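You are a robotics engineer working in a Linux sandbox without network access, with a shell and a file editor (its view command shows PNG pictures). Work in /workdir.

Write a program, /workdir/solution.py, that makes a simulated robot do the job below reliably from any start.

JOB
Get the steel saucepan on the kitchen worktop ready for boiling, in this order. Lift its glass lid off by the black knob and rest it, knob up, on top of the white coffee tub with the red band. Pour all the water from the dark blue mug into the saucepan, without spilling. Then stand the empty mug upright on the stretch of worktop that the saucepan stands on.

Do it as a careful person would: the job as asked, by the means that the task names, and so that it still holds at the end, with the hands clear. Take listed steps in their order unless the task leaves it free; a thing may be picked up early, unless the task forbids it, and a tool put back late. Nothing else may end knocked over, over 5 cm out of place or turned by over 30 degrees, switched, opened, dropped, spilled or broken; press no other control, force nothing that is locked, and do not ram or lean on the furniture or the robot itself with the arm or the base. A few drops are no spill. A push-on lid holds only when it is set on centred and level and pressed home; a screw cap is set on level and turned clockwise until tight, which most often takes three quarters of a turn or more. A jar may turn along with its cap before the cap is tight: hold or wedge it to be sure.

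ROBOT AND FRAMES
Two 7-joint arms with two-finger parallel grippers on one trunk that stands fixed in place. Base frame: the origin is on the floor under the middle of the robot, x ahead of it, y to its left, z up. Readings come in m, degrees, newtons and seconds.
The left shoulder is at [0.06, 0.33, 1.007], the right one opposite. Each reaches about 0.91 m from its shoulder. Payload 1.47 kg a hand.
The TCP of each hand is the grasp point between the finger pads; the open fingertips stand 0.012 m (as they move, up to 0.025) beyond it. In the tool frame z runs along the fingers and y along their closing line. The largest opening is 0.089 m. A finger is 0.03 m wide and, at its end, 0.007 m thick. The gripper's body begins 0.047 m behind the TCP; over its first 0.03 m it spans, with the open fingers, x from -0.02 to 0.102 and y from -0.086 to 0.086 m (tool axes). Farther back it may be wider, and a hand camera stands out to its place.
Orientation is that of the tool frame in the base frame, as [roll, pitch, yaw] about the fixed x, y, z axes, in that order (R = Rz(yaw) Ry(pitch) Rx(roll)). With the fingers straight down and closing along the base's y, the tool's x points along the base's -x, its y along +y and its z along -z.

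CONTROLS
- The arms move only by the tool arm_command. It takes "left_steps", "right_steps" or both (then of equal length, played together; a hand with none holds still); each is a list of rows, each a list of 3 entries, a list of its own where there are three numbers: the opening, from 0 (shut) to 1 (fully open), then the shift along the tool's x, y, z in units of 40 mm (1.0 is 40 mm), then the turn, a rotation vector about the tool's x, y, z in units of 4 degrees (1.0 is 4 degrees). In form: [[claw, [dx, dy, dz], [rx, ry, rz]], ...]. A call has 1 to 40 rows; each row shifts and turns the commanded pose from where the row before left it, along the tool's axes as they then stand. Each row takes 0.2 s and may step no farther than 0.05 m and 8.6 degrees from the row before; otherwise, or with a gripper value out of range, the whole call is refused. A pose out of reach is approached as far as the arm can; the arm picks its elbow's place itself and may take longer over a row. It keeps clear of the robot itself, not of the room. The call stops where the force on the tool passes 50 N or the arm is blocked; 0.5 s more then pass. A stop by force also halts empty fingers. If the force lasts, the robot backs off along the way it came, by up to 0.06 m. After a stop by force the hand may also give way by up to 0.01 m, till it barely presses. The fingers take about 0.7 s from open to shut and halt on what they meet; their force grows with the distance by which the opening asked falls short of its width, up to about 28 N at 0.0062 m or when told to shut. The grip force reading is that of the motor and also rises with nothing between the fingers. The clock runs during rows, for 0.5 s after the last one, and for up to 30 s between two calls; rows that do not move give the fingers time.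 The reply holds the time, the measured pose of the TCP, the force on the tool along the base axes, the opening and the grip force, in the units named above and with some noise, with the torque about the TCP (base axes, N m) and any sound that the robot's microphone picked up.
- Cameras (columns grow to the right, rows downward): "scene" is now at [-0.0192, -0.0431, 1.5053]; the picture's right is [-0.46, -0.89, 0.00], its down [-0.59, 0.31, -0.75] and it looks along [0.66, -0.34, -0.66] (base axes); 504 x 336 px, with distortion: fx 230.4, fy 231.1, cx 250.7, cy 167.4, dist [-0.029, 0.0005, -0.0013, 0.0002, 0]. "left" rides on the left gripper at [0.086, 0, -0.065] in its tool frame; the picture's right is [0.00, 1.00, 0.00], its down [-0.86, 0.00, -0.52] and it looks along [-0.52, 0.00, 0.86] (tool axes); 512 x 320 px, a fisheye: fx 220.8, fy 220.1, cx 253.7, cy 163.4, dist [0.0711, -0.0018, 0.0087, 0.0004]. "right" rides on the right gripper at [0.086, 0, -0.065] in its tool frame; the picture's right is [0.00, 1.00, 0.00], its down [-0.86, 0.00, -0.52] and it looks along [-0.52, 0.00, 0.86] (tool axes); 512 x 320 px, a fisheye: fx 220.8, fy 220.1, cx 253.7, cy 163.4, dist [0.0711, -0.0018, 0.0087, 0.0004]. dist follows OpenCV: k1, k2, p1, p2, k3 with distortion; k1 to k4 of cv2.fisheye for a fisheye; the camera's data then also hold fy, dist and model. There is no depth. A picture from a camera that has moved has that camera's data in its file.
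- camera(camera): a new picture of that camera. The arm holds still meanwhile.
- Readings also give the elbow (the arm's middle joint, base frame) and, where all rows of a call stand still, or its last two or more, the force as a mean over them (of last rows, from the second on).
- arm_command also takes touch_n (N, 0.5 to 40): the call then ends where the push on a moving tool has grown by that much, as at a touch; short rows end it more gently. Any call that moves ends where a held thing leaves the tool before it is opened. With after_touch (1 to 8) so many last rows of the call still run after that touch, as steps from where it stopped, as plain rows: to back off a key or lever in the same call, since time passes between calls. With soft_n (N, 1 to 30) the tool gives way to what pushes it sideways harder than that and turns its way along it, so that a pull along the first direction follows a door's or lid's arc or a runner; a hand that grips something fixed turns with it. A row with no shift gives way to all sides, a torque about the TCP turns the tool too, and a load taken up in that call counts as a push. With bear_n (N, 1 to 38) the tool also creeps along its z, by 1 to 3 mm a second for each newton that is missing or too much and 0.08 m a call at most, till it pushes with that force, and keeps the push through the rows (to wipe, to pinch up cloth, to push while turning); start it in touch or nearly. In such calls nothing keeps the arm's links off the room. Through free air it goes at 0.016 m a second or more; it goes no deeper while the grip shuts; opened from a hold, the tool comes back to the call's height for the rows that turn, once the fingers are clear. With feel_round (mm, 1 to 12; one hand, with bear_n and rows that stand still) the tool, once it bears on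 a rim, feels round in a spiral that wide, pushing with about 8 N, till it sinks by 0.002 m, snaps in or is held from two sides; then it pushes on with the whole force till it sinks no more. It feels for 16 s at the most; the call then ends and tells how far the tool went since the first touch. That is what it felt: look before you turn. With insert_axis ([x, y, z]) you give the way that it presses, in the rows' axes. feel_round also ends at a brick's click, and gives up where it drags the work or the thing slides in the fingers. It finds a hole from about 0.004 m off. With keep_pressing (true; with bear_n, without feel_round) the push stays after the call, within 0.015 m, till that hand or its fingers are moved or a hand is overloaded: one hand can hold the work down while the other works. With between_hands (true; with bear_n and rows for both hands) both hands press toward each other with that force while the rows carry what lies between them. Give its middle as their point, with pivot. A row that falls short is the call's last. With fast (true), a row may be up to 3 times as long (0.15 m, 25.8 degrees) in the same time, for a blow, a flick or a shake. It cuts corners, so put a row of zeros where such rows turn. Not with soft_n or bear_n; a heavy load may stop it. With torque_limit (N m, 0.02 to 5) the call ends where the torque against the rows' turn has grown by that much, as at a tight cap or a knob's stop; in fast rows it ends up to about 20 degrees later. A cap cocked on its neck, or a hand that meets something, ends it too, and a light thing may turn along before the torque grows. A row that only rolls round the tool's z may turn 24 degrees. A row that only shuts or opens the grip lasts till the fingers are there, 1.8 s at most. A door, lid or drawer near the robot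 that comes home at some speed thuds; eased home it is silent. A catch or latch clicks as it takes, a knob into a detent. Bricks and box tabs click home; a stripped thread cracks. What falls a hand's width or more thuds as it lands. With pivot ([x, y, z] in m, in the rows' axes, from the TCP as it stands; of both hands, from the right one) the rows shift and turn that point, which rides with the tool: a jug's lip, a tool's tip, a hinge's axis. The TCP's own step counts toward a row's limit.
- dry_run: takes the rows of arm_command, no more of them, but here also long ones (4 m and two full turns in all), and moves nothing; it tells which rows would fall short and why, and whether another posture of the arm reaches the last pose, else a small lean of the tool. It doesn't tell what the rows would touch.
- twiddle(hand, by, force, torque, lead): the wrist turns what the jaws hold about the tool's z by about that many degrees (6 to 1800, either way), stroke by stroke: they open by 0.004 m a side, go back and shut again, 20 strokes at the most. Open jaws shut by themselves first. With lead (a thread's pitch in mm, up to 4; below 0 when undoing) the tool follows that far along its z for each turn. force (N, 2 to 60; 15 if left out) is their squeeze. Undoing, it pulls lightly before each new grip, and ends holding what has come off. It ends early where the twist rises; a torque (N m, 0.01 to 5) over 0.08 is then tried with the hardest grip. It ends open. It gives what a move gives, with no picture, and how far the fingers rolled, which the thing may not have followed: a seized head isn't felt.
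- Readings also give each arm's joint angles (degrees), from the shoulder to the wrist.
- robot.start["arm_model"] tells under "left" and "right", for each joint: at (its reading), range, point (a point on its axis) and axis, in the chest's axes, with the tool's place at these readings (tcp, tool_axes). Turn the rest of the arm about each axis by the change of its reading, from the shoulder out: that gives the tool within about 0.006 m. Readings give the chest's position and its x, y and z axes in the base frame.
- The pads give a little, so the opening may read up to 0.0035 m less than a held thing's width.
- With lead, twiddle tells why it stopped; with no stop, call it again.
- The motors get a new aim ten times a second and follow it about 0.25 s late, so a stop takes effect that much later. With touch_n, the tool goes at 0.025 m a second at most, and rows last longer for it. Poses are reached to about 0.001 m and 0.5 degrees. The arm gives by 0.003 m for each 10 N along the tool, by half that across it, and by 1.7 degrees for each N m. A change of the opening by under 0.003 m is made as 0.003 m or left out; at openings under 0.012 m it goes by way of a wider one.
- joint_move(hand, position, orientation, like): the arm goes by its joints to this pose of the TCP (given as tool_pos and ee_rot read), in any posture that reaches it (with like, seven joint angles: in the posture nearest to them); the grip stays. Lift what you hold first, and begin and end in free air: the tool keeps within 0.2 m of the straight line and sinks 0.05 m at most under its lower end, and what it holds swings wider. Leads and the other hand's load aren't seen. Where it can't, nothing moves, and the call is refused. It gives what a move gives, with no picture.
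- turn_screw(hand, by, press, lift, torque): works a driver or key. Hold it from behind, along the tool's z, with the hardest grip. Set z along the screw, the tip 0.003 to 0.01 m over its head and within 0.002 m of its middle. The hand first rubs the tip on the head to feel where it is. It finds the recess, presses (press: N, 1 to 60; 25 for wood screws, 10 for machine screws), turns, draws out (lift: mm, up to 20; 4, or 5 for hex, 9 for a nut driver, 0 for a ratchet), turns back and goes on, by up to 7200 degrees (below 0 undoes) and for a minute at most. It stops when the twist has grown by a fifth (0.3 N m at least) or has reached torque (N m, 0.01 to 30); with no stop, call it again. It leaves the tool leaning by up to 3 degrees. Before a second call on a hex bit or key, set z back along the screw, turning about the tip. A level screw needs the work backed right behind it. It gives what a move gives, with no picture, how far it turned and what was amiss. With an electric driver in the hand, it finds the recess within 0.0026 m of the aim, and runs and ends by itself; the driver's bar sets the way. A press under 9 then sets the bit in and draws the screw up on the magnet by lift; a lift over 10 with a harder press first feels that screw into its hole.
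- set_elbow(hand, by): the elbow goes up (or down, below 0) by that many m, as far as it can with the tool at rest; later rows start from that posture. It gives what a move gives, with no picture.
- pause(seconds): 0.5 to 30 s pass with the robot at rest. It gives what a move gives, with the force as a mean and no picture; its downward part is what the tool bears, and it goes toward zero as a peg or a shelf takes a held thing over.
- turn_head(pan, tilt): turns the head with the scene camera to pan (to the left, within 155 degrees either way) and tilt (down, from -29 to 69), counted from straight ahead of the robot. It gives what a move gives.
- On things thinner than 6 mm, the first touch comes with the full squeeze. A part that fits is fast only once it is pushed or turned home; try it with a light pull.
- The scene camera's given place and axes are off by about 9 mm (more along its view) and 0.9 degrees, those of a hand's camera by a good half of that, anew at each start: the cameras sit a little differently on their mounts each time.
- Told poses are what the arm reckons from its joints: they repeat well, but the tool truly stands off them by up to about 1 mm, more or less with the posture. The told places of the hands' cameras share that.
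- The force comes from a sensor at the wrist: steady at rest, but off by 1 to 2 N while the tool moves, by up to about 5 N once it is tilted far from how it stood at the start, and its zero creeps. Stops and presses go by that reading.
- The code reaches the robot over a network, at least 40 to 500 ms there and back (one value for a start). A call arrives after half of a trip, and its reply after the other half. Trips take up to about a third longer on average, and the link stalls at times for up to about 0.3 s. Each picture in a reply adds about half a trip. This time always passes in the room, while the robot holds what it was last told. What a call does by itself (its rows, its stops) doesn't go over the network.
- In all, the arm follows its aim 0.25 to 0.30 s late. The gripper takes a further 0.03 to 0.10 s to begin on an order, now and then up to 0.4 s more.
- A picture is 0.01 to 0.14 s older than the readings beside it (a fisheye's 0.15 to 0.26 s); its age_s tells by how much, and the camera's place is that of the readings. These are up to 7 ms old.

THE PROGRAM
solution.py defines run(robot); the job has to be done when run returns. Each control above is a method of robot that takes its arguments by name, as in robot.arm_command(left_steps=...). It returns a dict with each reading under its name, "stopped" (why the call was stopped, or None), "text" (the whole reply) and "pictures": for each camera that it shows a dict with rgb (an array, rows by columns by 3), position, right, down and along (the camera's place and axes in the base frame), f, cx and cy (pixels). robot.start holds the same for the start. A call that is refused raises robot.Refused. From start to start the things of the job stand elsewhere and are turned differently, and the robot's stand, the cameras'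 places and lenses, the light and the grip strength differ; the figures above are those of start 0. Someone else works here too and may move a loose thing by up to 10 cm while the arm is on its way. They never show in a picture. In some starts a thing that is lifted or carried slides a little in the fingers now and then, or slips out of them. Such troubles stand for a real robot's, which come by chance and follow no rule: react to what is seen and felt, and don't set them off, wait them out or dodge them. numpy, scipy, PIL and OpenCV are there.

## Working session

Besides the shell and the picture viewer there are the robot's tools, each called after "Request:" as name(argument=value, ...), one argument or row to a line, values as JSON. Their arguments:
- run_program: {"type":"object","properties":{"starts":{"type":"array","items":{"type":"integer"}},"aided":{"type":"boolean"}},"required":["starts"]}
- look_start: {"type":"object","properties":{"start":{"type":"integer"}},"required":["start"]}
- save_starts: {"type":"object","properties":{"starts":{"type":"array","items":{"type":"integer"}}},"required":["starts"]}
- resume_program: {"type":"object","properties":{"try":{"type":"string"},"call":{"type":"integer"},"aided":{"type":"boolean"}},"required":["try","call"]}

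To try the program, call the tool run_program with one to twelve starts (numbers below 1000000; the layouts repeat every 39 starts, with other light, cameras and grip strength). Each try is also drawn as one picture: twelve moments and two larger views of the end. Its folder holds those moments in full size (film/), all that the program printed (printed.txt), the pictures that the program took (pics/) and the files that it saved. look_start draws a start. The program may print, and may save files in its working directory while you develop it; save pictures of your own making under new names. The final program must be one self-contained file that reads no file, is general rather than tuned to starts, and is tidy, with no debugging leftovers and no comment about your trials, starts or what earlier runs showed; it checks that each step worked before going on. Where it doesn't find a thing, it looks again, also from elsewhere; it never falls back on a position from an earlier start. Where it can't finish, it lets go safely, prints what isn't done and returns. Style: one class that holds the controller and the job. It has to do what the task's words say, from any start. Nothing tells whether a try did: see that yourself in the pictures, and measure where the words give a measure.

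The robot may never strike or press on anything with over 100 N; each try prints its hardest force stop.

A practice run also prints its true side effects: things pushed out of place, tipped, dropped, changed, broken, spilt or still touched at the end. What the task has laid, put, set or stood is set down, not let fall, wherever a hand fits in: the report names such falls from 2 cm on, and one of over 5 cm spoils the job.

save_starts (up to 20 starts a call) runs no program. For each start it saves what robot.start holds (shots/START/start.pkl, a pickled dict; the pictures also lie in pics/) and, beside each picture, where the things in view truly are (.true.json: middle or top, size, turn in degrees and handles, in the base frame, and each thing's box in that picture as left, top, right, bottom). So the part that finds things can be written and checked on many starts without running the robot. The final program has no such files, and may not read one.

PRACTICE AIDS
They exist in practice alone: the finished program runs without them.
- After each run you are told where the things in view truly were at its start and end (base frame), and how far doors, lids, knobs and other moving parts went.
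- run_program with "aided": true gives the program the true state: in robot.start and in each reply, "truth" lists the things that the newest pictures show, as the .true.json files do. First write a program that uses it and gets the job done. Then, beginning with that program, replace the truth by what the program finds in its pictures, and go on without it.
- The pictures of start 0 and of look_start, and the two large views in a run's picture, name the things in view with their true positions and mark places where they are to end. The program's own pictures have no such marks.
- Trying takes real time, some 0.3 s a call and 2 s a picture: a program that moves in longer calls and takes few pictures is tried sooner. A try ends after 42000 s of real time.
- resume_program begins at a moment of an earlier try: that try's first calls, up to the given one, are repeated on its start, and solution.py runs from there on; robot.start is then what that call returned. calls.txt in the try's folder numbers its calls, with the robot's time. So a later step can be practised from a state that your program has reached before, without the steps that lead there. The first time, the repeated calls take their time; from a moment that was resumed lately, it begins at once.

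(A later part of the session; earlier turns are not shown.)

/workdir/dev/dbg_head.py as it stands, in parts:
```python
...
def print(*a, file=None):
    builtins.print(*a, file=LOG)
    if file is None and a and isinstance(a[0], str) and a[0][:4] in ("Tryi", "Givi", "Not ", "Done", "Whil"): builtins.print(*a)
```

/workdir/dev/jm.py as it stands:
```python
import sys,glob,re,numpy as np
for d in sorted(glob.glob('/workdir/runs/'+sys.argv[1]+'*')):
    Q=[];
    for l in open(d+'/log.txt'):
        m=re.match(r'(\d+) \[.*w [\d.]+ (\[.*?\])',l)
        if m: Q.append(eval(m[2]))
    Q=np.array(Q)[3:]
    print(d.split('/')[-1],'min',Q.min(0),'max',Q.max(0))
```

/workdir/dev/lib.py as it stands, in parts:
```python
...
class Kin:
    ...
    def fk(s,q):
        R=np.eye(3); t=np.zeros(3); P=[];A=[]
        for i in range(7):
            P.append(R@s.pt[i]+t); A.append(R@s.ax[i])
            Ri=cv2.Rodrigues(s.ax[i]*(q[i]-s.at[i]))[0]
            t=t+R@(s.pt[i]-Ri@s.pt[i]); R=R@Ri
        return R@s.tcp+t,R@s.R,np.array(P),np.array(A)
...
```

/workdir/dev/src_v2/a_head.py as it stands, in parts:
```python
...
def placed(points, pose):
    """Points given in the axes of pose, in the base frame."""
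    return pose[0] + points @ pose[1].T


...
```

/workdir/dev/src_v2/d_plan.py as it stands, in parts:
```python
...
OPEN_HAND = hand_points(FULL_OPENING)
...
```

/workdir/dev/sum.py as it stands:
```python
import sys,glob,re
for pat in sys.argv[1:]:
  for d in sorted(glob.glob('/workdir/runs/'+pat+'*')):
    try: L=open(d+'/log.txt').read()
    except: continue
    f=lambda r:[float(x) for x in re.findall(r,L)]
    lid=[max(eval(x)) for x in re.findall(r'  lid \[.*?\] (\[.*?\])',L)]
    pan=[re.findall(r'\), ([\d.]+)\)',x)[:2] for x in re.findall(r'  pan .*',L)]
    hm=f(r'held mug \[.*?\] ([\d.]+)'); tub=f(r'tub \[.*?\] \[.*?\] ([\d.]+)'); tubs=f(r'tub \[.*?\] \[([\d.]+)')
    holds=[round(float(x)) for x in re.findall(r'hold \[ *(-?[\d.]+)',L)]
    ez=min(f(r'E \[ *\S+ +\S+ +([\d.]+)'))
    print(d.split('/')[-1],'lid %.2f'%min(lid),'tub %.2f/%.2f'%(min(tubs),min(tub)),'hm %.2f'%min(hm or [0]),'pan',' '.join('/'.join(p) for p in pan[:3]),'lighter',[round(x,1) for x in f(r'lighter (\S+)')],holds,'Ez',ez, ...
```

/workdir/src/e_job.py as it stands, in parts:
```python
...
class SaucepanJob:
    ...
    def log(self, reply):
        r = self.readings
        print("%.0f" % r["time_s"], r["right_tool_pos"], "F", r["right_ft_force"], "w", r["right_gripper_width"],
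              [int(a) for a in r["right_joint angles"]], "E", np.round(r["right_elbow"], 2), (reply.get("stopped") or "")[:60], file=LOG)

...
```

Request:
run_program(
  starts=[219,1,27,32,37,35,26,29],
)

```text
start 219: the program ran to its end; ended at 206 s after 101 calls; force stops 0; side effects: none; picture: runs/042_start219/film.png
truly, at the start (base frame, m): saucepan lid middle [0.509, -0.382, 1.008], turned -135.0 degrees; coffee tub middle [0.742, -0.315, 1.004], turned 122.0 degrees; mug middle [0.563, -0.229, 0.959], turned -53.0 degrees; saucepan middle [0.459, -0.432, 0.951], turned -135.0 degrees; left kitchen worktop top [0.715, -0.442, 0.91], turned -135.0 degrees; striped dish towel middle [0.593, -0.467, 1.379], its own corners [[0.585, -0.452, 1.164], [0.586, -0.508, 1.18], [0.524, -0.45, 1.581], [0.643, -0.446, 1.492]], 14% lying open
truly, at the end (base frame, m): saucepan lid middle [0.742, -0.316, 1.126], turned -132.0 degrees; coffee tub middle [0.743, -0.316, 1.004], turned 121.0 degrees; mug middle [0.588, -0.242, 0.959], turned -108.0 degrees; saucepan middle [0.459, -0.432, 0.951], turned -135.0 degrees; left kitchen worktop top [0.715, -0.442, 0.91], turned -135.0 degrees; lid middle [0.743, -0.316, 1.096], turned 121.0 degrees; plastic cup middle [0.778, -0.085, 0.965], turned -135.0 degrees; striped dish towel middle [0.593, -0.467, 1.379], its own corners [[0.585, -0.452, 1.164], [0.586, -0.508, 1.18], [0.524, -0.45, 1.581], [0.643, -0.446, 1.492]], 14% lying open
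Done.

start 1: the program ran to its end; ended at 161 s after 78 calls; force stops 0; side effects: none; picture: runs/042_start1/film.png
truly, at the start (base frame, m): saucepan lid middle [0.509, -0.382, 1.008], turned -135.0 degrees; coffee tub middle [0.753, -0.307, 1.004], turned -135.0 degrees; mug middle [0.614, -0.204, 0.959], turned -112.0 degrees; saucepan middle [0.459, -0.432, 0.951], turned -135.0 degrees; left kitchen worktop top [0.715, -0.442, 0.91], turned -135.0 degrees; striped dish towel middle [0.593, -0.467, 1.379], its own corners [[0.585, -0.451, 1.164], [0.586, -0.508, 1.18], [0.524, -0.45, 1.581], [0.644, -0.446, 1.492]], 14% lying open
truly, at the end (base frame, m): saucepan lid middle [0.752, -0.308, 1.126], turned -135.0 degrees; coffee tub middle [0.753, -0.307, 1.004], turned -135.0 degrees; mug middle [0.587, -0.246, 0.959], turned -107.0 degrees; saucepan middle [0.459, -0.432, 0.951], turned -135.0 degrees; left kitchen worktop top [0.715, -0.442, 0.91], turned -135.0 degrees; lid middle [0.753, -0.307, 1.096], turned -135.0 degrees; plastic cup middle [0.778, -0.085, 0.965], turned -135.0 degrees; striped dish towel middle [0.593, -0.467, 1.379], its own corners [[0.585, -0.451, 1.164], [0.586, -0.508, 1.18], [0.524, -0.45, 1.581], [0.644, -0.446, 1.492]], 14% lying open
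Done.

start 27: the program ran to its end; ended at 191 s after 98 calls; force stops 0; side effects: none; picture: runs/042_start27/film.png
truly, at the start (base frame, m): saucepan lid middle [0.509, -0.311, 1.008], turned -135.0 degrees; coffee tub middle [0.753, -0.237, 1.004], turned -135.0 degrees; mug middle [0.661, -0.067, 0.959], turned -121.0 degrees; saucepan middle [0.459, -0.361, 0.951], turned -135.0 degrees; left kitchen worktop top [0.715, -0.372, 0.91], turned -135.0 degrees; striped dish towel middle [0.593, -0.397, 1.379], its own corners [[0.585, -0.381, 1.164], [0.586, -0.437, 1.18], [0.524, -0.379, 1.581], [0.643, -0.375, 1.492]], 14% lying open; lid middle [0.753, -0.237, 1.096], turned -135.0 degrees; plastic cup middle [0.778, -0.014, 0.965], turned -135.0 degrees
truly, at the end (base frame, m): saucepan lid middle [0.753, -0.236, 1.126], turned -132.0 degrees; coffee tub middle [0.753, -0.237, 1.004], turned -135.0 degrees; mug middle [0.58, -0.175, 0.959], turned -130.0 degrees; saucepan middle [0.459, -0.361, 0.951], turned -135.0 degrees; left kitchen worktop top [0.715, -0.372, 0.91], turned -135.0 degrees; lid middle [0.753, -0.237, 1.096], turned -135.0 degrees; striped dish towel middle [0.593, -0.397, 1.379], its own corners [[0.585, -0.381, 1.164], [0.586, -0.437, 1.18], [0.524, -0.379, 1.581], [0.643, -0.375, 1.492]], 14% lying open; plastic cup middle [0.778, -0.014, 0.965], turned -135.0 degrees
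Trying again: the lid slipped out of the fingers
Done.

start 32: the program ran to its end; ended at 216 s after 93 calls; force stops 0; side effects: none; picture: runs/042_start32/film.png
truly, at the start (base frame, m): saucepan lid middle [0.545, -0.276, 1.008], turned -135.0 degrees; coffee tub middle [0.765, -0.216, 1.004], turned -27.0 degrees; mug middle [0.644, -0.057, 0.959], turned -144.0 degrees; saucepan middle [0.495, -0.326, 0.951], turned -135.0 degrees; left kitchen worktop top [0.75, -0.336, 0.91], turned -135.0 degrees; striped dish towel middle [0.629, -0.361, 1.379], its own corners [[0.62, -0.345, 1.164], [0.622, -0.402, 1.18], [0.559, -0.344, 1.581], [0.679, -0.34, 1.492]], 14% lying open
truly, at the end (base frame, m): saucepan lid middle [0.768, -0.215, 1.126], turned -135.0 degrees; coffee tub middle [0.765, -0.216, 1.004], turned -27.0 degrees; mug middle [0.629, -0.132, 0.959], turned -114.0 degrees; saucepan middle [0.494, -0.325, 0.951], turned -135.0 degrees; left kitchen worktop top [0.75, -0.336, 0.91], turned -135.0 degrees; lid middle [0.765, -0.216, 1.096], turned -27.0 degrees; striped dish towel middle [0.629, -0.361, 1.379], its own corners [[0.62, -0.345, 1.164], [0.622, -0.402, 1.18], [0.559, -0.344, 1.581], [0.679, -0.34, 1.492]], 14% lying open; plastic cup middle [0.813, 0.021, 0.965], turned -135.0 degrees
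Trying again: the lid slipped out of the fingers
Done.

start 37: the program ran to its end; ended at 221 s after 102 calls; force stops 0; side effects: none; picture: runs/042_start37/film.png
truly, at the start (base frame, m): saucepan lid middle [0.509, -0.311, 1.008], turned -135.0 degrees; coffee tub middle [0.753, -0.237, 1.004], turned -135.0 degrees; mug middle [0.593, -0.173, 0.959], turned 138.0 degrees; saucepan middle [0.459, -0.361, 0.951], turned -135.0 degrees; left kitchen worktop top [0.715, -0.372, 0.91], turned -135.0 degrees; striped dish towel middle [0.593, -0.397, 1.379], its own corners [[0.585, -0.381, 1.164], [0.586, -0.437, 1.18], [0.524, -0.379, 1.581], [0.643, -0.375, 1.492]], 14% lying open
truly, at the end (base frame, m): saucepan lid middle [0.754, -0.236, 1.126], turned -135.0 degrees; coffee tub middle [0.753, -0.237, 1.004], turned -135.0 degrees; mug middle [0.597, -0.179, 0.959], turned -108.0 degrees; saucepan middle [0.459, -0.361, 0.951], turned -135.0 degrees; left kitchen worktop top [0.715, -0.372, 0.91], turned -135.0 degrees; lid middle [0.753, -0.237, 1.096], turned -135.0 degrees; striped dish towel middle [0.594, -0.397, 1.379], its own corners [[0.584, -0.382, 1.164], [0.591, -0.438, 1.18], [0.523, -0.385, 1.581], [0.641, -0.374, 1.492]], 13% lying open; plastic cup middle [0.778, -0.014, 0.965], turned -135.0 degrees
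Done.

start 35: the program ran to its end; ended at 237 s after 116 calls; force stops 0; side effects: none; picture: runs/042_start35/film.png
truly, at the start (base frame, m): saucepan lid middle [0.509, -0.382, 1.008], turned -135.0 degrees; coffee tub middle [0.784, -0.276, 1.004], turned -124.0 degrees; mug middle [0.615, -0.19, 0.959], turned 44.0 degrees; saucepan middle [0.459, -0.432, 0.951], turned -135.0 degrees; left kitchen worktop top [0.715, -0.442, 0.91], turned -135.0 degrees
truly, at the end (base frame, m): saucepan lid middle [0.784, -0.274, 1.126], turned -135.0 degrees; coffee tub middle [0.784, -0.276, 1.004], turned -124.0 degrees; mug middle [0.586, -0.246, 0.959], turned -116.0 degrees; saucepan middle [0.459, -0.432, 0.951], turned -135.0 degrees; left kitchen worktop top [0.715, -0.442, 0.91], turned -135.0 degrees; lid middle [0.784, -0.276, 1.096], turned -124.0 degrees; plastic cup middle [0.778, -0.085, 0.965], turned -135.0 degrees; striped dish towel middle [0.593, -0.467, 1.379], its own corners [[0.585, -0.451, 1.164], [0.586, -0.508, 1.18], [0.524, -0.45, 1.581], [0.644, -0.446, 1.492]], 14% lying open
Done.

start 26: the program ran to its end; ended at 154 s after 79 calls; force stops 0; side effects: none; picture: runs/042_start26/film.png
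truly, at the start (base frame, m): saucepan lid middle [0.509, -0.382, 1.008], turned -135.0 degrees; coffee tub middle [0.753, -0.307, 1.004], turned -135.0 degrees; mug middle [0.583, -0.216, 0.959], turned -95.0 degrees; saucepan middle [0.459, -0.432, 0.951], turned -135.0 degrees; left kitchen worktop top [0.715, -0.442, 0.91], turned -135.0 degrees; striped dish towel middle [0.593, -0.467, 1.379], its own corners [[0.585, -0.451, 1.164], [0.586, -0.508, 1.18], [0.524, -0.45, 1.581], [0.644, -0.446, 1.492]], 14% lying open
truly, at the end (base frame, m): saucepan lid middle [0.754, -0.306, 1.126], turned -134.0 degrees; coffee tub middle [0.753, -0.309, 1.004], turned -136.0 degrees; mug middle [0.588, -0.244, 0.959], turned -109.0 degrees; saucepan middle [0.459, -0.432, 0.951], turned -135.0 degrees; left kitchen worktop top [0.715, -0.442, 0.91], turned -135.0 degrees; lid middle [0.753, -0.309, 1.096], turned -136.0 degrees; plastic cup middle [0.778, -0.085, 0.965], turned -135.0 degrees; striped dish towel middle [0.593, -0.467, 1.379], its own corners [[0.585, -0.451, 1.164], [0.586, -0.508, 1.18], [0.524, -0.45, 1.581], [0.644, -0.446, 1.492]], 14% lying open
Done.

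start 29: the program ran to its end; ended at 153 s after 76 calls; force stops 0; side effects: none; picture: runs/042_start29/film.png
truly, at the start (base frame, m): saucepan lid middle [0.545, -0.346, 1.008], turned -135.0 degrees; coffee tub middle [0.75, -0.243, 1.004], turned 138.0 degrees; mug middle [0.672, -0.128, 0.959], turned -140.0 degrees; saucepan middle [0.495, -0.396, 0.951], turned -135.0 degrees; left kitchen worktop top [0.75, -0.407, 0.91], turned -135.0 degrees; striped dish towel middle [0.629, -0.432, 1.379], its own corners [[0.62, -0.416, 1.164], [0.622, -0.473, 1.18], [0.559, -0.415, 1.581], [0.679, -0.41, 1.492]], 14% lying open
truly, at the end (base frame, m): saucepan lid middle [0.75, -0.242, 1.126], turned -135.0 degrees; coffee tub middle [0.749, -0.243, 1.004], turned 138.0 degrees; mug middle [0.602, -0.208, 0.959], turned -138.0 degrees; saucepan middle [0.495, -0.396, 0.951], turned -135.0 degrees; left kitchen worktop top [0.75, -0.407, 0.91], turned -135.0 degrees; lid middle [0.749, -0.243, 1.096], turned 138.0 degrees; plastic cup middle [0.813, -0.049, 0.965], turned -135.0 degrees; striped dish towel middle [0.629, -0.432, 1.379], its own corners [[0.62, -0.416, 1.164], [0.622, -0.473, 1.18], [0.559, -0.415, 1.581], [0.679, -0.41, 1.492]], 14% lying open
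Done.
```

```bash
cd /workdir && python dev/jm.py 042; python dev/sum.py 042; python - <<'E'
import glob,re
for d in sorted(glob.glob('runs/042*')):
    L=open(d+'/log.txt').read().split('\n')
    for i,l in enumerate(L):
        if l.startswith('side'):
            rows=[x for x in L[i+1:i+14] if re.match(r'\d+ \[',x)]
            s=lambda x: re.sub(r'F \[.*?\] w \S+','',x)[:100]
            print(d[5:],l[:10]); [print('    ',s(r)) for r in rows[:6]]
            break
E
sed -n 8,45p runs/042_start27/log.txt; sed -n 8,45p runs/042_start32/log.txt
```

```text
042_start1 min [ -32  -70  -24   83 -165  -11  -15] max [ 34  15  59 169  -2  85 147]
042_start219 min [ -33  -70  -25   83 -161  -11  -14] max [ 34  17  70 170   5  91 152]
042_start26 min [ -34  -70  -25   83 -162  -11  -15] max [ 35  10  59 169   0  85 154]
042_start27 min [-112  -70  -21   70 -167   -8  -19] max [ 33  39 115 168   3  96 145]
042_start29 min [ -46  -70  -21   77 -166  -13  -15] max [ 34  48  59 164   2 105 148]
042_start32 min [-116  -70  -21   68 -164   -7  -22] max [ 39  56 119 161   7 112 152]
042_start35 min [ -32  -70  -25   80 -163  -11  -84] max [ 35  23  59 169  50  93 148]
042_start37 min [ -81  -70  -21   83 -165   -8  -15] max [ 32  54 122 168   4  98 145]
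042_start1 lid 0.73 tub 0.57/0.60 hm 0.98 pan 0.53/0.26 0.46/0.22 0.56/0.25 lighter [1.2] [-2, -1, 45, 45, 42, 42, 46] Ez 1.15 ['-25.0 -87.0'] []
042_start219 lid 0.76 tub 0.57/0.60 hm 0.85 pan 0.53/0.23 0.53/0.23 0.57/0.23 lighter [1.6] [-3, -4, 44, 45, 41, 40, 40] Ez 1.15 ['-20.0 -86.0'] ['-10.0, -65.0']
042_start26 lid 0.77 tub 0.56/0.61 hm 0.89 pan 0.57/0.27 0.62/0.23 0.53/0.25 lighter [1.6] [-2, -2, 43, 43, 43, 43, 43] Ez 1.15 ['-15.0 -79.0'] []
042_start27 lid 0.78 tub 0.56/0.62 hm 0.98 pan 0.54/0.26 0.53/0.33 0.55/0.24 lighter [1.2] [-1, -1, 43, 44, 43, 42, 42] Ez 1.15 ['-30.0 -90.0'] []
042_start29 lid 0.76 tub 0.59/0.67 hm 0.87 pan 0.54/0.27 0.61/0.24 0.51/0.25 lighter [1.7] [-1, -1, 43, 38, 38, 38, 38] Ez 1.15 ['-50.0 -88.0'] []
042_start32 lid 0.73 tub 0.49/0.62 hm 0.87 pan 0.58/0.28 0.64/0.23 0.57/0.28 lighter [1.5] [-2, -1, 43, 43, 43, 43, 43] Ez 1.13 ['-50.0 -94.0'] []
042_start35 lid 0.69 tub 0.49/0.60 hm 0.84 pan 0.58/0.28 0.58/0.28 0.57/0.29 lighter [1.6] [-3, -2, 43, 43, 43, 43, 43] Ez 1.15 ['-25.0 -85.0'] ['0.0, -25.0', '55.0, -75.0']
042_start37 lid 0.75 tub 0.56/0.64 hm 0.88 pan 0.55/0.28 0.58/0.27 0.62/0.24 lighter [1.8] [-2, -1, 43, 43, 40, 37, 35] Ez 1.15 ['-20.0 -86.0'] ['-65.0, 45.0']
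042_start1 side -25.0
     70 [0.5094, -0.0601, 1.2389]  [-6, -3, 44, 84, -20, 78, 49] E [ 0.08 -0.3   1.3 ] 
     72 [0.5098, -0.06, 1.2405]  [21, -4, 35, 110, -84, 85, 106] E [ 0.07 -0.29  1.3 ] 
     75 [0.5471, -0.1537, 0.9636]  [16, 9, 28, 138, -107, 79, 147] E [ 0.14 -0.28  1.29] 
     77 [0.5634, -0.1602, 0.9639]  [15, 10, 27, 136, -109, 78, 146] E [ 0.15 -0.28  1.29] 
     81 [0.623, -0.1872, 0.9624]  [11, 15, 22, 130, -117, 73, 146] E [ 0.18 -0.29  1.28] 
     86 [0.6233, -0.187, 0.9927]  [10, 11, 22, 129, -115, 69, 142] E [ 0.16 -0.29  1.28] 
042_start219 side -20.0
     114 [0.5093, -0.0604, 1.24]  [-30, -7, 64, 84, -14, 77, 45] E [ 0.07 -0.28  1.3 ] 
     116 [0.5103, -0.0597, 1.2399]  [22, -4, 34, 109, -84, 85, 106] E [ 0.07 -0.29  1.3 ] 
     119 [0.4768, -0.1876, 0.9645]  [17, -7, 29, 155, -107, 72, 152] E [ 0.06 -0.3   1.3 ] 
     121 [0.4931, -0.193, 0.9645]  [15, -5, 27, 154, -110, 70, 152] E [ 0.07 -0.3   1.3 ] 
     125 [0.5529, -0.2145, 0.964]  [10, 0, 22, 147, -120, 68, 152] E [ 0.11 -0.3   1.3 ] 
     129 [0.5522, -0.2144, 0.9941]  [10, -4, 21, 147, -118, 64, 149] E [ 0.08 -0.31  1.3 ] 
042_start26 side -15.0
     69 [0.5099, -0.0608, 1.24]  [-12, -3, 50, 83, -19, 78, 48] E [ 0.08 -0.29  1.3 ] 
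     71 [0.5102, -0.0598, 1.2407]  [23, -4, 33, 110, -85, 85, 106] E [ 0.07 -0.29  1.3 ] 
     74 [0.5062, -0.1771, 0.9639]  [16, -4, 24, 153, -116, 68, 153] E [ 0.08 -0.3   1.3 ] 
     75 [0.5217, -0.1811, 0.9639]  [15, -2, 23, 151, -119, 67, 153] E [ 0.09 -0.3   1.3 ] 
     79 [0.5848, -0.198, 0.9647]  [11, 4, 18, 142, -128, 64, 154] E [ 0.13 -0.3   1.3 ] 
     83 [0.5848, -0.1979, 0.9944]  [10, 0, 18, 142, -126, 60, 150] E [ 0.1 -0.3  1.3] 
042_start27 side -30.0
     102 [0.5099, -0.0601, 1.2405]  [-1, -3, 40, 84, -20, 78, 49] E [ 0.08 -0.3   1.3 ] 
     104 [0.5102, -0.0601, 1.2407]  [14, -4, 41, 110, -84, 84, 106] E [ 0.07 -0.29  1.3 ] 
     107 [0.5988, -0.0099, 0.9626]  [25, 37, 34, 103, -105, 96, 133] E [ 0.24 -0.21  1.21] 
     109 [0.6146, -0.0189, 0.9628]  [22, 38, 35, 102, -107, 95, 133] E [ 0.25 -0.22  1.21] 
     112 [0.6697, -0.051, 0.9637]  [18, 39, 31, 99, -111, 89, 131] E [ 0.26 -0.23  1.2 ] 
     117 [0.6697, -0.0508, 0.9939]  [18, 36, 32, 99, -110, 88, 128] E [ 0.25 -0.24  1.22] 
042_start29 side -50.0
     65 [0.5094, -0.0602, 1.2399]  [-13, -4, 50, 84, -18, 78, 48] E [ 0.08 -0.29  1.3 ] 
     67 [0.5092, -0.0595, 1.2403]  [17, -4, 38, 110, -84, 84, 106] E [ 0.07 -0.29  1.3 ] 
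     70 [0.636, -0.0558, 0.9637]  [32, 48, 24, 81, -95, 105, 128] E [ 0.26 -0.18  1.17] 
     72 [0.6433, -0.0657, 0.9645]  [31, 47, 23, 83, -95, 104, 128] E [ 0.26 -0.18  1.17] 
     75 [0.6859, -0.1163, 0.9655]  [24, 46, 22, 84, -99, 98, 127] E [ 0.27 -0.21  1.18] 
     80 [0.6855, -0.1162, 0.9949]  [24, 43, 23, 85, -98, 98, 125] E [ 0.26 -0.21  1.19] 
042_start32 side -50.0
     115 [0.5099, -0.0598, 1.2403]  [0, -3, 38, 83, -20, 79, 49] E [ 0.09 -0.3   1.3 ] 
     118 [0.5096, -0.0593, 1.2403]  [21, -3, 36, 109, -85, 85, 106] E [ 0.07 -0.29  1.3 ] 
     121 [0.609, 0.014, 0.9633]  [39, 56, 27, 68, -96, 112, 123] E [ 0.25 -0.14  1.13] 
     123 [0.6164, 0.0052, 0.9656]  [38, 55, 26, 69, -97, 111, 124] E [ 0.25 -0.14  1.13] 
     127 [0.6576, -0.0446, 0.9657]  [32, 52, 24, 74, -97, 105, 124] E [ 0.27 -0.17  1.15] 
     133 [0.6577, -0.0443, 0.9955]  [32, 49, 24, 74, -97, 105, 122] E [ 0.26 -0.17  1.16] 
042_start35 side -25.0
     150 [0.5099, -0.0598, 1.2399]  [17, -2, 22, 84, -22, 78, 50] E [ 0.09 -0.3   1.3 ] 
     152 [0.5097, -0.06, 1.2406]  [22, -4, 34, 110, -84, 85, 106] E [ 0.07 -0.29  1.3 ] 
     155 [0.531, -0.1657, 0.9629]  [17, 6, 27, 142, -106, 78, 148] E [ 0.13 -0.28  1.29] 
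     157 [0.5457, -0.173, 0.9639]  [15, 7, 26, 141, -109, 77, 148] E [ 0.13 -0.28  1.29] 
     161 [0.6045, -0.2007, 0.9649]  [11, 11, 21, 134, -117, 71, 147] E [ 0.16 -0.29  1.28] 
     165 [0.6042, -0.2006, 0.9948]  [10, 7, 21, 134, -115, 68, 143] E [ 0.14 -0.3   1.29] 
042_start37 side -20.0
     125 [0.5107, -0.0604, 1.2404]  [-2, -3, 41, 83, -20, 78, 49] E [ 0.08 -0.3   1.3 ] 
     128 [0.5101, -0.0595, 1.2399]  [16, -4, 39, 110, -84, 84, 106] E [ 0.07 -0.29  1.3 ] 
     130 [0.5161, -0.093, 0.9642]  [16, 11, 37, 137, -105, 83, 145] E [ 0.15 -0.27  1.29] 
     132 [0.5312, -0.0983, 0.9643]  [15, 12, 35, 136, -107, 81, 145] E [ 0.15 -0.27  1.28] 
     136 [0.5924, -0.1204, 0.9641]  [11, 16, 30, 130, -116, 77, 145] E [ 0.18 -0.28  1.27] 
     141 [0.5928, -0.1205, 0.9937]  [10, 11, 31, 130, -113, 73, 141] E [ 0.16 -0.28  1.28] 
  lid [ 0.5094 -0.3106  1.026   0.0166 -0.0146] [0.87, 0.88, 0.55]
  tub [ 0.7516 -0.2359] [0.9061] 0.9681978798586572
  mug [ 0.6696 -0.0509  1.0069] [0.7626] 0.9291666666666667 -1.2156994 0.19157796
lid off [-0.2423 -0.0747 -0.1195] [0. 0. 1.]
20 [0.4488, -0.2999, 1.0681] F [0.1, 0.7, 0.3] w 0.0668 [-11, -53, 19, 168, -6, 7, 25] E [-0.14 -0.27  1.22] 
LOOK 0 take t=20
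  knob [ 0.5094 -0.3146  1.026 ] [1.]
  lid [ 0.5096 -0.3114  1.0256  0.0116 -0.0059] [0.84, 0.83, 0.72]
see lid [ 0.5096 -0.3114  1.0256]
22 [0.4616, -0.3032, 1.0597] F [-0.1, 0.7, 0.2] w 0.0668 [-13, -49, 20, 167, -7, 3, 25] E [-0.12 -0.27  1.23] 
25 [0.4996, -0.3096, 1.0356] F [-0.1, 0.5, 0.2] w 0.0668 [-24, -36, 28, 164, -8, -7, 27] E [-0.06 -0.25  1.27] 
LOOK 1 check_between_fingers t=25
  lid [ 0.508  -0.3116  1.0296  0.0284 -0.0032] [0.96, 0.92, 0.77]
30 [0.4992, -0.3099, 1.0663] F [0.1, 0.4, 0.1] w 0.0 [-19, -39, 23, 161, -8, -1, 25] E [-0.07 -0.26  1.26] stopped in row 8 (right hand): the held thing left the tool;
Trying again: the lid slipped out of the fingers
31 [0.4993, -0.3097, 1.1599] F [0.1, 0.6, -0.1] w 0.0 [-12, -43, 15, 149, -6, 16, 20] E [-0.1  -0.28  1.25] 
36 [0.5102, -0.0599, 1.2399] F [0.1, 0.2, 0.0] w 0.0888 [-18, -4, 55, 83, -18, 78, 48] E [ 0.08 -0.29  1.3 ] 
39 [0.3597, -0.2501, 1.1798] F [0.0, 0.3, 0.1] w 0.0888 [2, -66, 11, 146, 3, 54, 11] E [-0.19 -0.33  1.17] 
LOOK 2 seek t=39
41 [0.4003, -0.3594, 1.1997] F [0.0, 0.5, 0.2] w 0.0888 [12, -69, -19, 154, 0, 33, -19] E [-0.19 -0.4   1.16] 
LOOK 3 seek t=41
44 [0.4298, -0.22, 1.1998] F [-0.2, 0.5, 0.0] w 0.0888 [-3, -60, 20, 153, 3, 20, 16] E [-0.17 -0.3   1.2 ] 
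LOOK 4 seek t=44
  knob [ 0.516 -0.31   1.024] [0.9721]
  lid [ 0.5084 -0.3108  1.026   0.0187 -0.0141] [0.87, 0.89, 0.61]
LOOK 5 lid_step t=44
  tub [ 0.7518 -0.2363] [1.] 0.9651162790697675
see tub [ 0.7518 -0.2363  1.101 ]
lid off [-0.2433 -0.0745 -0.1195] [ 0.0187 -0.0141  0.9997]
49 [0.4488, -0.3008, 1.0696] F [0.1, 0.6, 0.3] w 0.0668 [-11, -54, 21, 167, 2, 9, 19] E [-0.14 -0.27  1.22] 
LOOK 6 take t=49
  knob [ 0.5044 -0.3108  1.026 ] [1.]
  lid [ 0.5088 -0.3117  1.0263  0.0117 -0.0067] [0.84, 0.84, 0.75]
see lid [ 0.5088 -0.3117  1.0263]
51 [0.4613, -0.3031, 1.0598] F [-0.1, 0.5, 0.3] w 0.0668 [-14, -49, 23, 167, 2, 3, 19] E [-0.12 -0.26  1.23] 
54 [0.499, -0.3103, 1.0359] F [0.1, 0.6, 0.3] w 0.0668 [-23, -36, 30, 164, 0, -8, 20] E [-0.06 -0.25  1.27] 
LOOK 7 check_between_fingers t=54
  lid [ 0.5076 -0.3116  1.0296  0.0295 -0.0085] [0.95, 0.94, 0.46]
  lid [ 0.5468 -0.2749  1.0284  0.0087 -0.0179] [0.9, 0.91, 0.62]
  tub [ 0.7711 -0.2153] [0.8924] 0.9014084507042254
  mug [ 0.6605 -0.0475  1.0111] [0.5356] 0.8916666666666667 -1.0466397 0.07671237
lid off [-0.2243 -0.0596 -0.1171] [0. 0. 1.]
24 [0.4863, -0.2645, 1.0701] F [0.0, -0.4, 0.2] w 0.0668 [-18, -44, 31, 161, -6, 4, 32] E [-0.1  -0.25  1.25] 
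LOOK 0 take t=24
  knob [ 0.5388 -0.2749  1.0284] [1.]
  lid [ 0.5462 -0.2755  1.0269  0.0081 -0.0058] [0.84, 0.84, 0.5]
see lid [ 0.5462 -0.2755  1.0269]
27 [0.4985, -0.267, 1.061] F [0.0, 0.0, -0.3] w 0.0668 [-22, -41, 33, 160, -7, 0, 32] E [-0.08 -0.24  1.26] 
30 [0.5358, -0.2742, 1.0379] F [0.0, 0.1, 0.0] w 0.0668 [-35, -32, 43, 156, -8, -7, 33] E [-0.02 -0.23  1.27] 
LOOK 1 check_between_fingers t=30
  lid [ 0.5448 -0.2754  1.0291  0.0127 -0.0035] [0.92, 0.92, 0.71]
36 [0.5356, -0.2741, 1.0677] F [-0.1, -0.1, 0.2] w 0.0008 [-29, -33, 36, 154, -8, -2, 31] E [-0.04 -0.24  1.27] stopped in row 8 (right hand): the held thing left the tool;
Trying again: the lid slipped out of the fingers
38 [0.5357, -0.2741, 1.1601] F [0.2, -0.4, -0.2] w 0.0 [-19, -36, 25, 143, -6, 14, 24] E [-0.06 -0.26  1.27] 
43 [0.5097, -0.06, 1.2402] F [0.1, 0.1, 0.1] w 0.0888 [-23, -5, 59, 84, -16, 77, 47] E [ 0.08 -0.29  1.3 ] 
46 [0.3598, -0.25, 1.1799] F [0.3, -0.2, -0.2] w 0.0888 [0, -66, 13, 146, 6, 54, 8] E [-0.19 -0.32  1.17] 
LOOK 2 seek t=46
50 [0.4002, -0.3602, 1.2] F [0.7, 0.0, 0.1] w 0.0888 [10, -68, -17, 154, 3, 33, -22] E [-0.19 -0.39  1.16] 
LOOK 3 seek t=50
53 [0.43, -0.2199, 1.2003] F [0.1, -0.1, -0.2] w 0.0888 [-5, -60, 22, 153, 7, 21, 13] E [-0.17 -0.29  1.19] 
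LOOK 4 seek t=53
  knob [ 0.552 -0.278  1.024] [0.9728]
  lid [ 0.5464 -0.2746  1.0281  0.0136 -0.0126] [0.89, 0.89, 0.65]
LOOK 5 lid_step t=53
  tub [ 0.7714 -0.2151] [1.] 0.9310344827586207
see tub [ 0.7714 -0.2151  1.101 ]
lid off [-0.2249 -0.0595 -0.1174] [ 0.0136 -0.0126  0.9998]
59 [0.4869, -0.2645, 1.0703] F [0.2, -0.1, 0.0] w 0.0668 [-19, -45, 34, 160, 6, 5, 22] E [-0.1  -0.24  1.25] 
LOOK 6 take t=59
  knob [ 0.5384 -0.2746  1.0281] [1.]
  lid [ 0.5458 -0.2756  1.0266  0.0096 -0.0075] [0.85, 0.82, 0.46]
see lid [ 0.5458 -0.2756  1.0266]
62 [0.4981, -0.2674, 1.0612] F [0.1, 0.1, 0.1] w 0.0668 [-23, -42, 37, 160, 5, 0, 22] E [-0.08 -0.24  1.25] 
65 [0.5349, -0.2743, 1.0367] F [0.0, -0.5, 0.2] w 0.0668 [-36, -32, 47, 156, 3, -7, 24] E [-0.02 -0.22  1.27] 
LOOK 7 check_between_fingers t=65
  lid [ 0.5445 -0.2755  1.0293  0.0135 -0.0097] [0.9, 0.91, 0.72]
```

View /workdir/runs/042_start37/film.png

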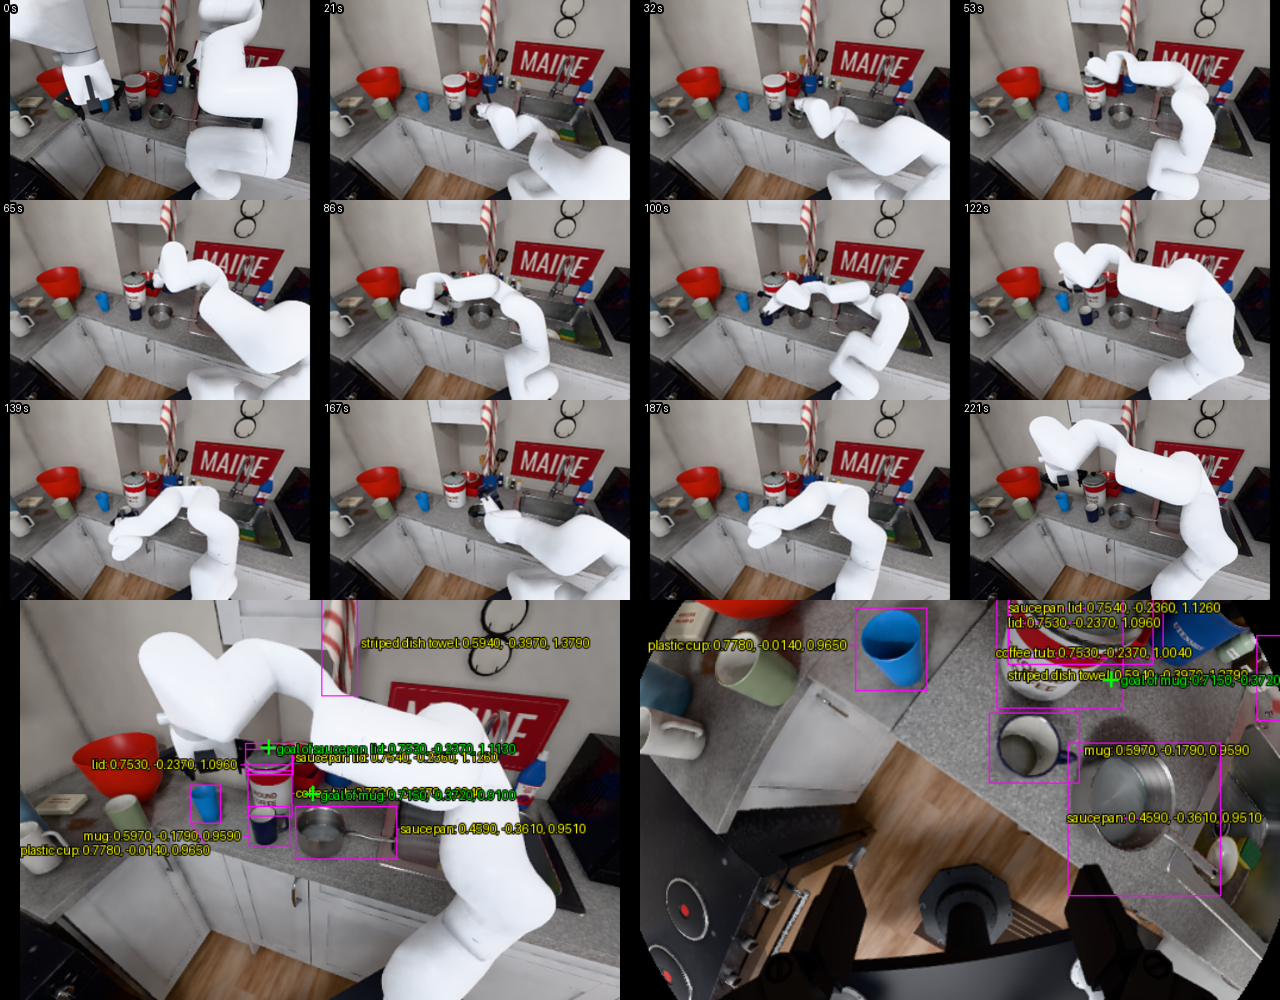

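```bash
cd /workdir && grep -E '^[0-9]+ \[|^turn|^side' runs/042_start37/log.txt | cut -c1-150; ls runs/042_start37/film
```

```text
3 [0.3502, -0.4226, 1.2642] F [0.3, 0.3, -0.3] w 0.0888 [-76, -27, 33, 85, 16, 117, 141] E [ 0.06 -0.23  1.29] 
6 [0.3603, -0.25, 1.18] F [0.0, -0.2, -0.4] w 0.0888 [6, -65, 10, 146, -1, 54, 14] E [-0.18 -0.35  1.18] 
8 [0.3603, -0.25, 1.1799] F [-0.1, 0.0, -0.1] w 0.0888 [6, -65, 10, 146, -1, 54, 14] E [-0.18 -0.35  1.18] 
10 [0.4, -0.36, 1.1991] F [-0.1, -0.1, -0.4] w 0.0888 [15, -70, -21, 154, -5, 33, -15] E [-0.19 -0.42  1.15] 
12 [0.4295, -0.2192, 1.1999] F [-0.2, -0.4, -0.4] w 0.0888 [0, -59, 18, 153, -2, 20, 20] E [-0.17 -0.31  1.2 ] 
15 [0.4393, -0.0606, 1.1992] F [-0.3, -0.1, -0.4] w 0.0888 [-32, -54, 59, 117, -1, 53, 56] E [-0.1  -0.17  1.2 ] 
22 [0.4499, -0.2993, 1.0688] F [-0.3, 0.3, -0.5] w 0.0668 [-10, -53, 19, 168, -5, 7, 25] E [-0.14 -0.27  1.22] 
24 [0.4617, -0.3023, 1.0601] F [0.1, -0.3, -0.1] w 0.0668 [-13, -49, 21, 167, -6, 3, 25] E [-0.12 -0.27  1.24] 
27 [0.5001, -0.3094, 1.0357] F [0.1, -0.2, -0.6] w 0.0668 [-24, -36, 28, 164, -7, -8, 26] E [-0.05 -0.25  1.27] 
32 [0.5002, -0.3095, 1.0654] F [0.0, -0.1, -2.2] w 0.0349 [-19, -39, 23, 161, -7, -1, 24] E [-0.07 -0.26  1.27] 
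36 [0.501, -0.3093, 1.173] F [-0.3, -0.4, -2.2] w 0.0349 [-13, -44, 16, 148, -6, 16, 19] E [-0.1  -0.28  1.25] 
42 [0.7453, -0.2344, 1.1769] F [-0.4, -0.3, -2.1] w 0.0349 [-42, 18, 62, 94, -70, 35, 65] E [ 0.18 -0.37  1.28] 
44 [0.7445, -0.2345, 1.1703] F [-0.1, -0.3, -2.0] w 0.0349 [-43, 18, 62, 95, -70, 35, 65] E [ 0.18 -0.37  1.28] 
48 [0.7449, -0.2339, 1.156] F [-0.3, -0.4, -0.7] w 0.0349 [-42, 18, 61, 96, -72, 33, 68] E [ 0.18 -0.37  1.28] stopped in row 5 (right hand): the forc
50 [0.7446, -0.2345, 1.1563] F [-0.6, -0.1, -0.2] w 0.0349 [-42, 18, 61, 96, -72, 34, 67] E [ 0.18 -0.37  1.28] 
56 [0.693, -0.2251, 1.188] F [-0.2, -0.3, -0.6] w 0.0664 [-56, 0, 67, 105, -46, 25, 55] E [ 0.11 -0.32  1.3 ] 
59 [0.5799, -0.1897, 1.1912] F [-0.3, -0.2, -0.5] w 0.0884 [-37, -33, 49, 128, -23, 17, 53] E [-0.02 -0.22  1.27] 
62 [0.5111, -0.0586, 1.2403] F [0.4, -0.3, -0.6] w 0.0884 [-27, -4, 64, 83, -17, 78, 48] E [ 0.08 -0.29  1.3 ] 
66 [0.476, -0.302, 1.1789] F [-0.2, 0.2, -0.1] w 0.0884 [-20, -38, 20, 127, 4, 55, 13] E [-0.07 -0.26  1.27] 
69 [0.5734, -0.1752, 1.1807] F [-0.5, 0.1, -0.2] w 0.0884 [-29, -14, 46, 104, -10, 56, 37] E [ 0.05 -0.28  1.3 ] 
turn (array([ 0.5878, -0.1245,  1.0082]), (-65.0, 45.0))
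74 [0.5897, -0.1432, 1.0442] F [-0.2, 0.2, 0.0] w 0.0884 [-7, 29, 57, 85, -59, 98, 117] E [ 0.23 -0.31  1.25] 
75 [0.5913, -0.1531, 1.0317] F [0.0, 0.0, 0.0] w 0.0884 [-9, 28, 57, 88, -59, 95, 117] E [ 0.23 -0.31  1.25] 
79 [0.6081, -0.1853, 0.9898] F [0.0, 0.3, -0.3] w 0.0884 [-14, 29, 57, 93, -62, 89, 119] E [ 0.24 -0.33  1.25] 
86 [0.5879, -0.1257, 0.9977] F [0.1, -0.2, -4.5] w 0.08 [-5, 33, 57, 87, -62, 96, 123] E [ 0.25 -0.3   1.24] 
94 [0.5876, -0.1255, 0.9981] F [-0.4, -0.4, -5.0] w 0.0792 [-69, 50, 95, 125, -62, 32, 13] E [ 0.19 -0.52  1.2 ] 
96 [0.5886, -0.1255, 0.9976] F [-0.1, 0.1, -5.1] w 0.0792 [-69, 51, 95, 124, -62, 32, 12] E [ 0.19 -0.52  1.2 ] 
99 [0.5887, -0.1258, 0.9955] F [-0.2, 0.1, -4.4] w 0.0792 [-69, 51, 95, 124, -62, 32, 12] E [ 0.19 -0.52  1.2 ] stopped in row 3 (right hand): the for
101 [0.5879, -0.1255, 0.9957] F [0.0, -0.5, -1.9] w 0.0792 [-69, 50, 95, 125, -62, 32, 12] E [ 0.19 -0.52  1.2 ] 
108 [0.5566, -0.1575, 1.0424] F [-0.3, -0.3, -0.6] w 0.0888 [-81, 54, 108, 129, -56, 40, 8] E [ 0.14 -0.55  1.19] 
112 [0.5107, -0.0607, 1.2403] F [0.2, -0.5, -0.7] w 0.0888 [-78, 4, 122, 83, -27, 81, 53] E [ 0.1  -0.31  1.3 ] 
114 [0.5102, -0.0599, 1.2403] F [0.1, -0.3, -0.3] w 0.0888 [-39, -9, 71, 84, -11, 76, 44] E [ 0.07 -0.27  1.3 ] 
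115 [0.51, -0.0601, 1.2398] F [-0.4, -0.5, -0.3] w 0.0888 [-1, -3, 40, 84, -20, 78, 49] E [ 0.08 -0.3   1.3 ] 
118 [0.4784, -0.3014, 1.1799] F [0.2, -0.2, -0.1] w 0.0888 [-4, -35, 10, 126, -7, 55, 23] E [-0.07 -0.31  1.28] 
122 [0.5544, -0.1174, 1.18] F [-0.3, 0.0, -0.3] w 0.0888 [-7, -8, 36, 101, -22, 61, 51] E [ 0.06 -0.3   1.3 ] 
side -20.0 -86.0
125 [0.5107, -0.0604, 1.2404] F [0.2, -0.3, -0.5] w 0.0888 [-2, -3, 41, 83, -20, 78, 49] E [ 0.08 -0.3   1.3 ] 
128 [0.5101, -0.0595, 1.2399] F [-0.1, 0.2, -0.2] w 0.0888 [16, -4, 39, 110, -84, 84, 106] E [ 0.07 -0.29  1.3 ] 
130 [0.5161, -0.093, 0.9642] F [0.0, -0.5, -0.1] w 0.0888 [16, 11, 37, 137, -105, 83, 145] E [ 0.15 -0.27  1.29] 
132 [0.5312, -0.0983, 0.9643] F [-0.2, 0.0, 0.2] w 0.0888 [15, 12, 35, 136, -107, 81, 145] E [ 0.15 -0.27  1.28] 
136 [0.5924, -0.1204, 0.9641] F [-0.2, -0.6, -0.2] w 0.0888 [11, 16, 30, 130, -116, 77, 145] E [ 0.18 -0.28  1.27] 
141 [0.5928, -0.1205, 0.9937] F [0.0, -0.5, -4.9] w 0.0804 [10, 11, 31, 130, -113, 73, 141] E [ 0.16 -0.28  1.28] 
144 [0.602, -0.1597, 0.9952] F [0.0, 0.1, -4.6] w 0.0804 [10, 13, 30, 127, -106, 78, 138] E [ 0.17 -0.28  1.28] 
155 [0.4449, -0.4081, 1.0927] F [0.0, -0.5, -4.5] w 0.0792 [1, -52, -16, 161, -165, 15, 132] E [-0.14 -0.35  1.22] 
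160 [0.4981, -0.3767, 1.0712] F [0.0, -0.6, -4.6] w 0.0792 [7, -38, -13, 158, -161, 29, 134] E [-0.08 -0.36  1.27] 
167 [0.5035, -0.3457, 1.0885] F [-0.3, -0.5, -2.8] w 0.0788 [-19, -39, 23, 158, -156, 32, 60] E [-0.07 -0.26  1.26] 
177 [0.4992, -0.3673, 1.0692] F [0.4, 0.2, -2.9] w 0.0788 [15, -39, -19, 159, -159, 31, 145] E [-0.08 -0.39  1.26] 
184 [0.6019, -0.1608, 1.001] F [0.1, -0.1, -2.8] w 0.0788 [24, 10, 14, 126, -102, 71, 136] E [ 0.15 -0.28  1.29] 
189 [0.6016, -0.1597, 0.9843] F [-0.2, 0.1, -3.2] w 0.0788 [23, 11, 14, 126, -99, 68, 136] E [ 0.15 -0.28  1.28] 
192 [0.6023, -0.1598, 0.972] F [0.0, 0.0, -2.2] w 0.0788 [23, 12, 14, 126, -100, 69, 137] E [ 0.16 -0.27  1.28] stopped in row 5 (right hand): the for
194 [0.6025, -0.1599, 0.9718] F [-0.6, -0.7, 0.5] w 0.0788 [23, 12, 14, 126, -100, 69, 138] E [ 0.16 -0.27  1.28] 
202 [0.5331, -0.1207, 0.9642] F [-0.3, -0.6, 0.3] w 0.0888 [32, 14, 19, 131, -98, 85, 145] E [ 0.15 -0.25  1.28] 
206 [0.51, -0.0592, 1.2391] F [0.2, -0.5, -0.3] w 0.0888 [30, -2, 10, 83, -22, 79, 50] E [ 0.09 -0.3   1.3 ] 
207 [0.5103, -0.0605, 1.2398] F [-0.4, -0.2, 0.0] w 0.0888 [8, -2, 31, 84, -21, 78, 50] E [ 0.09 -0.3   1.3 ] 
210 [0.4764, -0.3013, 1.1801] F [-0.2, 0.0, 0.0] w 0.0888 [2, -34, 5, 126, -11, 56, 26] E [-0.06 -0.33  1.28] 
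214 [0.5703, -0.1513, 1.1804] F [-0.4, -0.5, -0.4] w 0.0888 [1, -8, 23, 102, -21, 59, 47] E [ 0.06 -0.31  1.3 ] 
217 [0.58, -0.1891, 1.1912] F [-0.2, -0.4, 0.1] w 0.0888 [-10, -21, 27, 125, -55, 28, 76] E [-0.   -0.29  1.3 ] 
221 [0.5089, -0.0606, 1.24] F [-0.4, -0.5, -0.3] w 0.0888 [6, -3, 32, 84, -20, 78, 49] E [ 0.08 -0.3   1.3 ] 
00_0s.png
01_21s.png
02_32s.png
03_53s.png
04_65s.png
05_86s.png
06_100s.png
07_122s.png
08_139s.png
09_167s.png
10_187s.png
11_221s.png
```

```bash
cd /workdir && ls shots | tr '\n' ' '; cat > dev/k5.py <<'E'
exec(open('/workdir/dev/k3.py').read().split("if __name__")[0])
import re,glob
run=sys.argv[1]; off=np.array(eval(sys.argv[2]))
C=np.array([[0.585, -0.381, 1.164], [0.586, -0.437, 1.18], [0.524, -0.379, 1.581], [0.643, -0.375, 1.492]])+off
w=np.random.default_rng(0).dirichlet(np.ones(4)*.4,4000); T=KDTree(np.vstack([w@C,C]))
Q=[(int(m[1]),np.array(eval(m[2]),float)) for l in open(f'/workdir/runs/{run}/log.txt') if (m:=re.match(r'(\d+) \[.*w [\d.]+ (\[.*?\])',l))]
for (t0,a),(t1,b) in zip(Q,Q[1:]):
    best=[9,9]
    for s in np.linspace(0,1,15):
        p,R,P,A=K.fk(np.radians(a+(b-a)*s))
        best[0]=min(best[0],T.query(placed(OPEN_HAND,(p,R)))[0].min())
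        pts=np.vstack([np.linspace(P[i],P[i+1],8) for i in range(3,6)])
        best[1]=min(best[1],T.query(pts)[0].min())
    if best[0]<.09 or best[1]<.16: print(t0,t1,np.round(best,3))
E
python dev/k5.py 042_start37 '[0,0,0]'; echo; python dev/k5.py 042_start27 '[0,0,0]';echo; python dev/k5.py 042_start1 '[0,-.07,0]'
```

```text
0 1 10 11 12 13 14 15 16 17 18 19 2 20 21 22 23 24 25 26 27 28 29 3 30 31 32 33 34 35 36 37 38 39 4 5 6 7 8 9 24 27 [0.089 0.231]
27 32 [0.087 0.228]
32 36 [0.074 0.218]
36 42 [0.056 0.136]
42 44 [0.093 0.13 ]
44 48 [0.093 0.13 ]
48 50 [0.098 0.134]
50 56 [0.076 0.134]
56 59 [0.076 0.159]
62 66 [0.057 0.194]
66 69 [0.057 0.189]
115 118 [0.061 0.195]
118 122 [0.061 0.195]
144 155 [0.027 0.196]
160 167 [0.076 0.246]
167 177 [0.079 0.249]
177 184 [0.053 0.204]
207 210 [0.054 0.19 ]
210 214 [0.054 0.188]

22 25 [0.089 0.232]
25 30 [0.088 0.229]
30 31 [0.075 0.216]
31 36 [0.072 0.213]
54 59 [0.089 0.229]
59 62 [0.07  0.217]
62 68 [0.045 0.161]
68 71 [0.096 0.156]
71 74 [0.096 0.156]
74 76 [0.098 0.157]
76 78 [0.1   0.157]
78 85 [0.078 0.157]
85 87 [0.078 0.163]
92 95 [0.062 0.196]
95 99 [0.062 0.194]
121 132 [0.044 0.209]
137 144 [0.078 0.248]
144 153 [0.08 0.25]
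153 161 [0.061 0.207]
178 181 [0.06  0.195]
181 185 [0.06  0.194]

23 26 [0.089 0.23 ]
26 31 [0.087 0.228]
31 35 [0.071 0.213]
35 41 [0.031 0.146]
41 43 [0.091 0.146]
43 46 [0.091 0.146]
46 48 [0.099 0.146]
48 54 [0.085 0.146]
54 56 [0.085 0.174]
60 63 [0.063 0.197]
63 67 [0.063 0.195]
89 100 [0.057 0.221]
105 112 [0.082 0.253]
112 121 [0.083 0.254]
121 129 [0.079 0.224]
147 151 [0.06  0.196]
151 154 [0.06  0.195]
```

```bash
cd /workdir && python - <<'E'
import cv2,glob,numpy as np
fs=sorted(glob.glob('runs/042_start37/film/*.png'))
im=[cv2.imread(f) for f in fs]; print(im[0].shape)
h,w=im[0].shape[:2]
c=[cv2.resize(i[0:int(h*.36),int(w*.46):int(w*.62)],None,fx=2.2,fy=2.2,interpolation=cv2.INTER_CUBIC) for i in im]
cv2.imwrite('dev/v.png',np.vstack([np.hstack(c[:6]),np.hstack(c[6:])]))
E
```

```text
(400, 640, 3)
```

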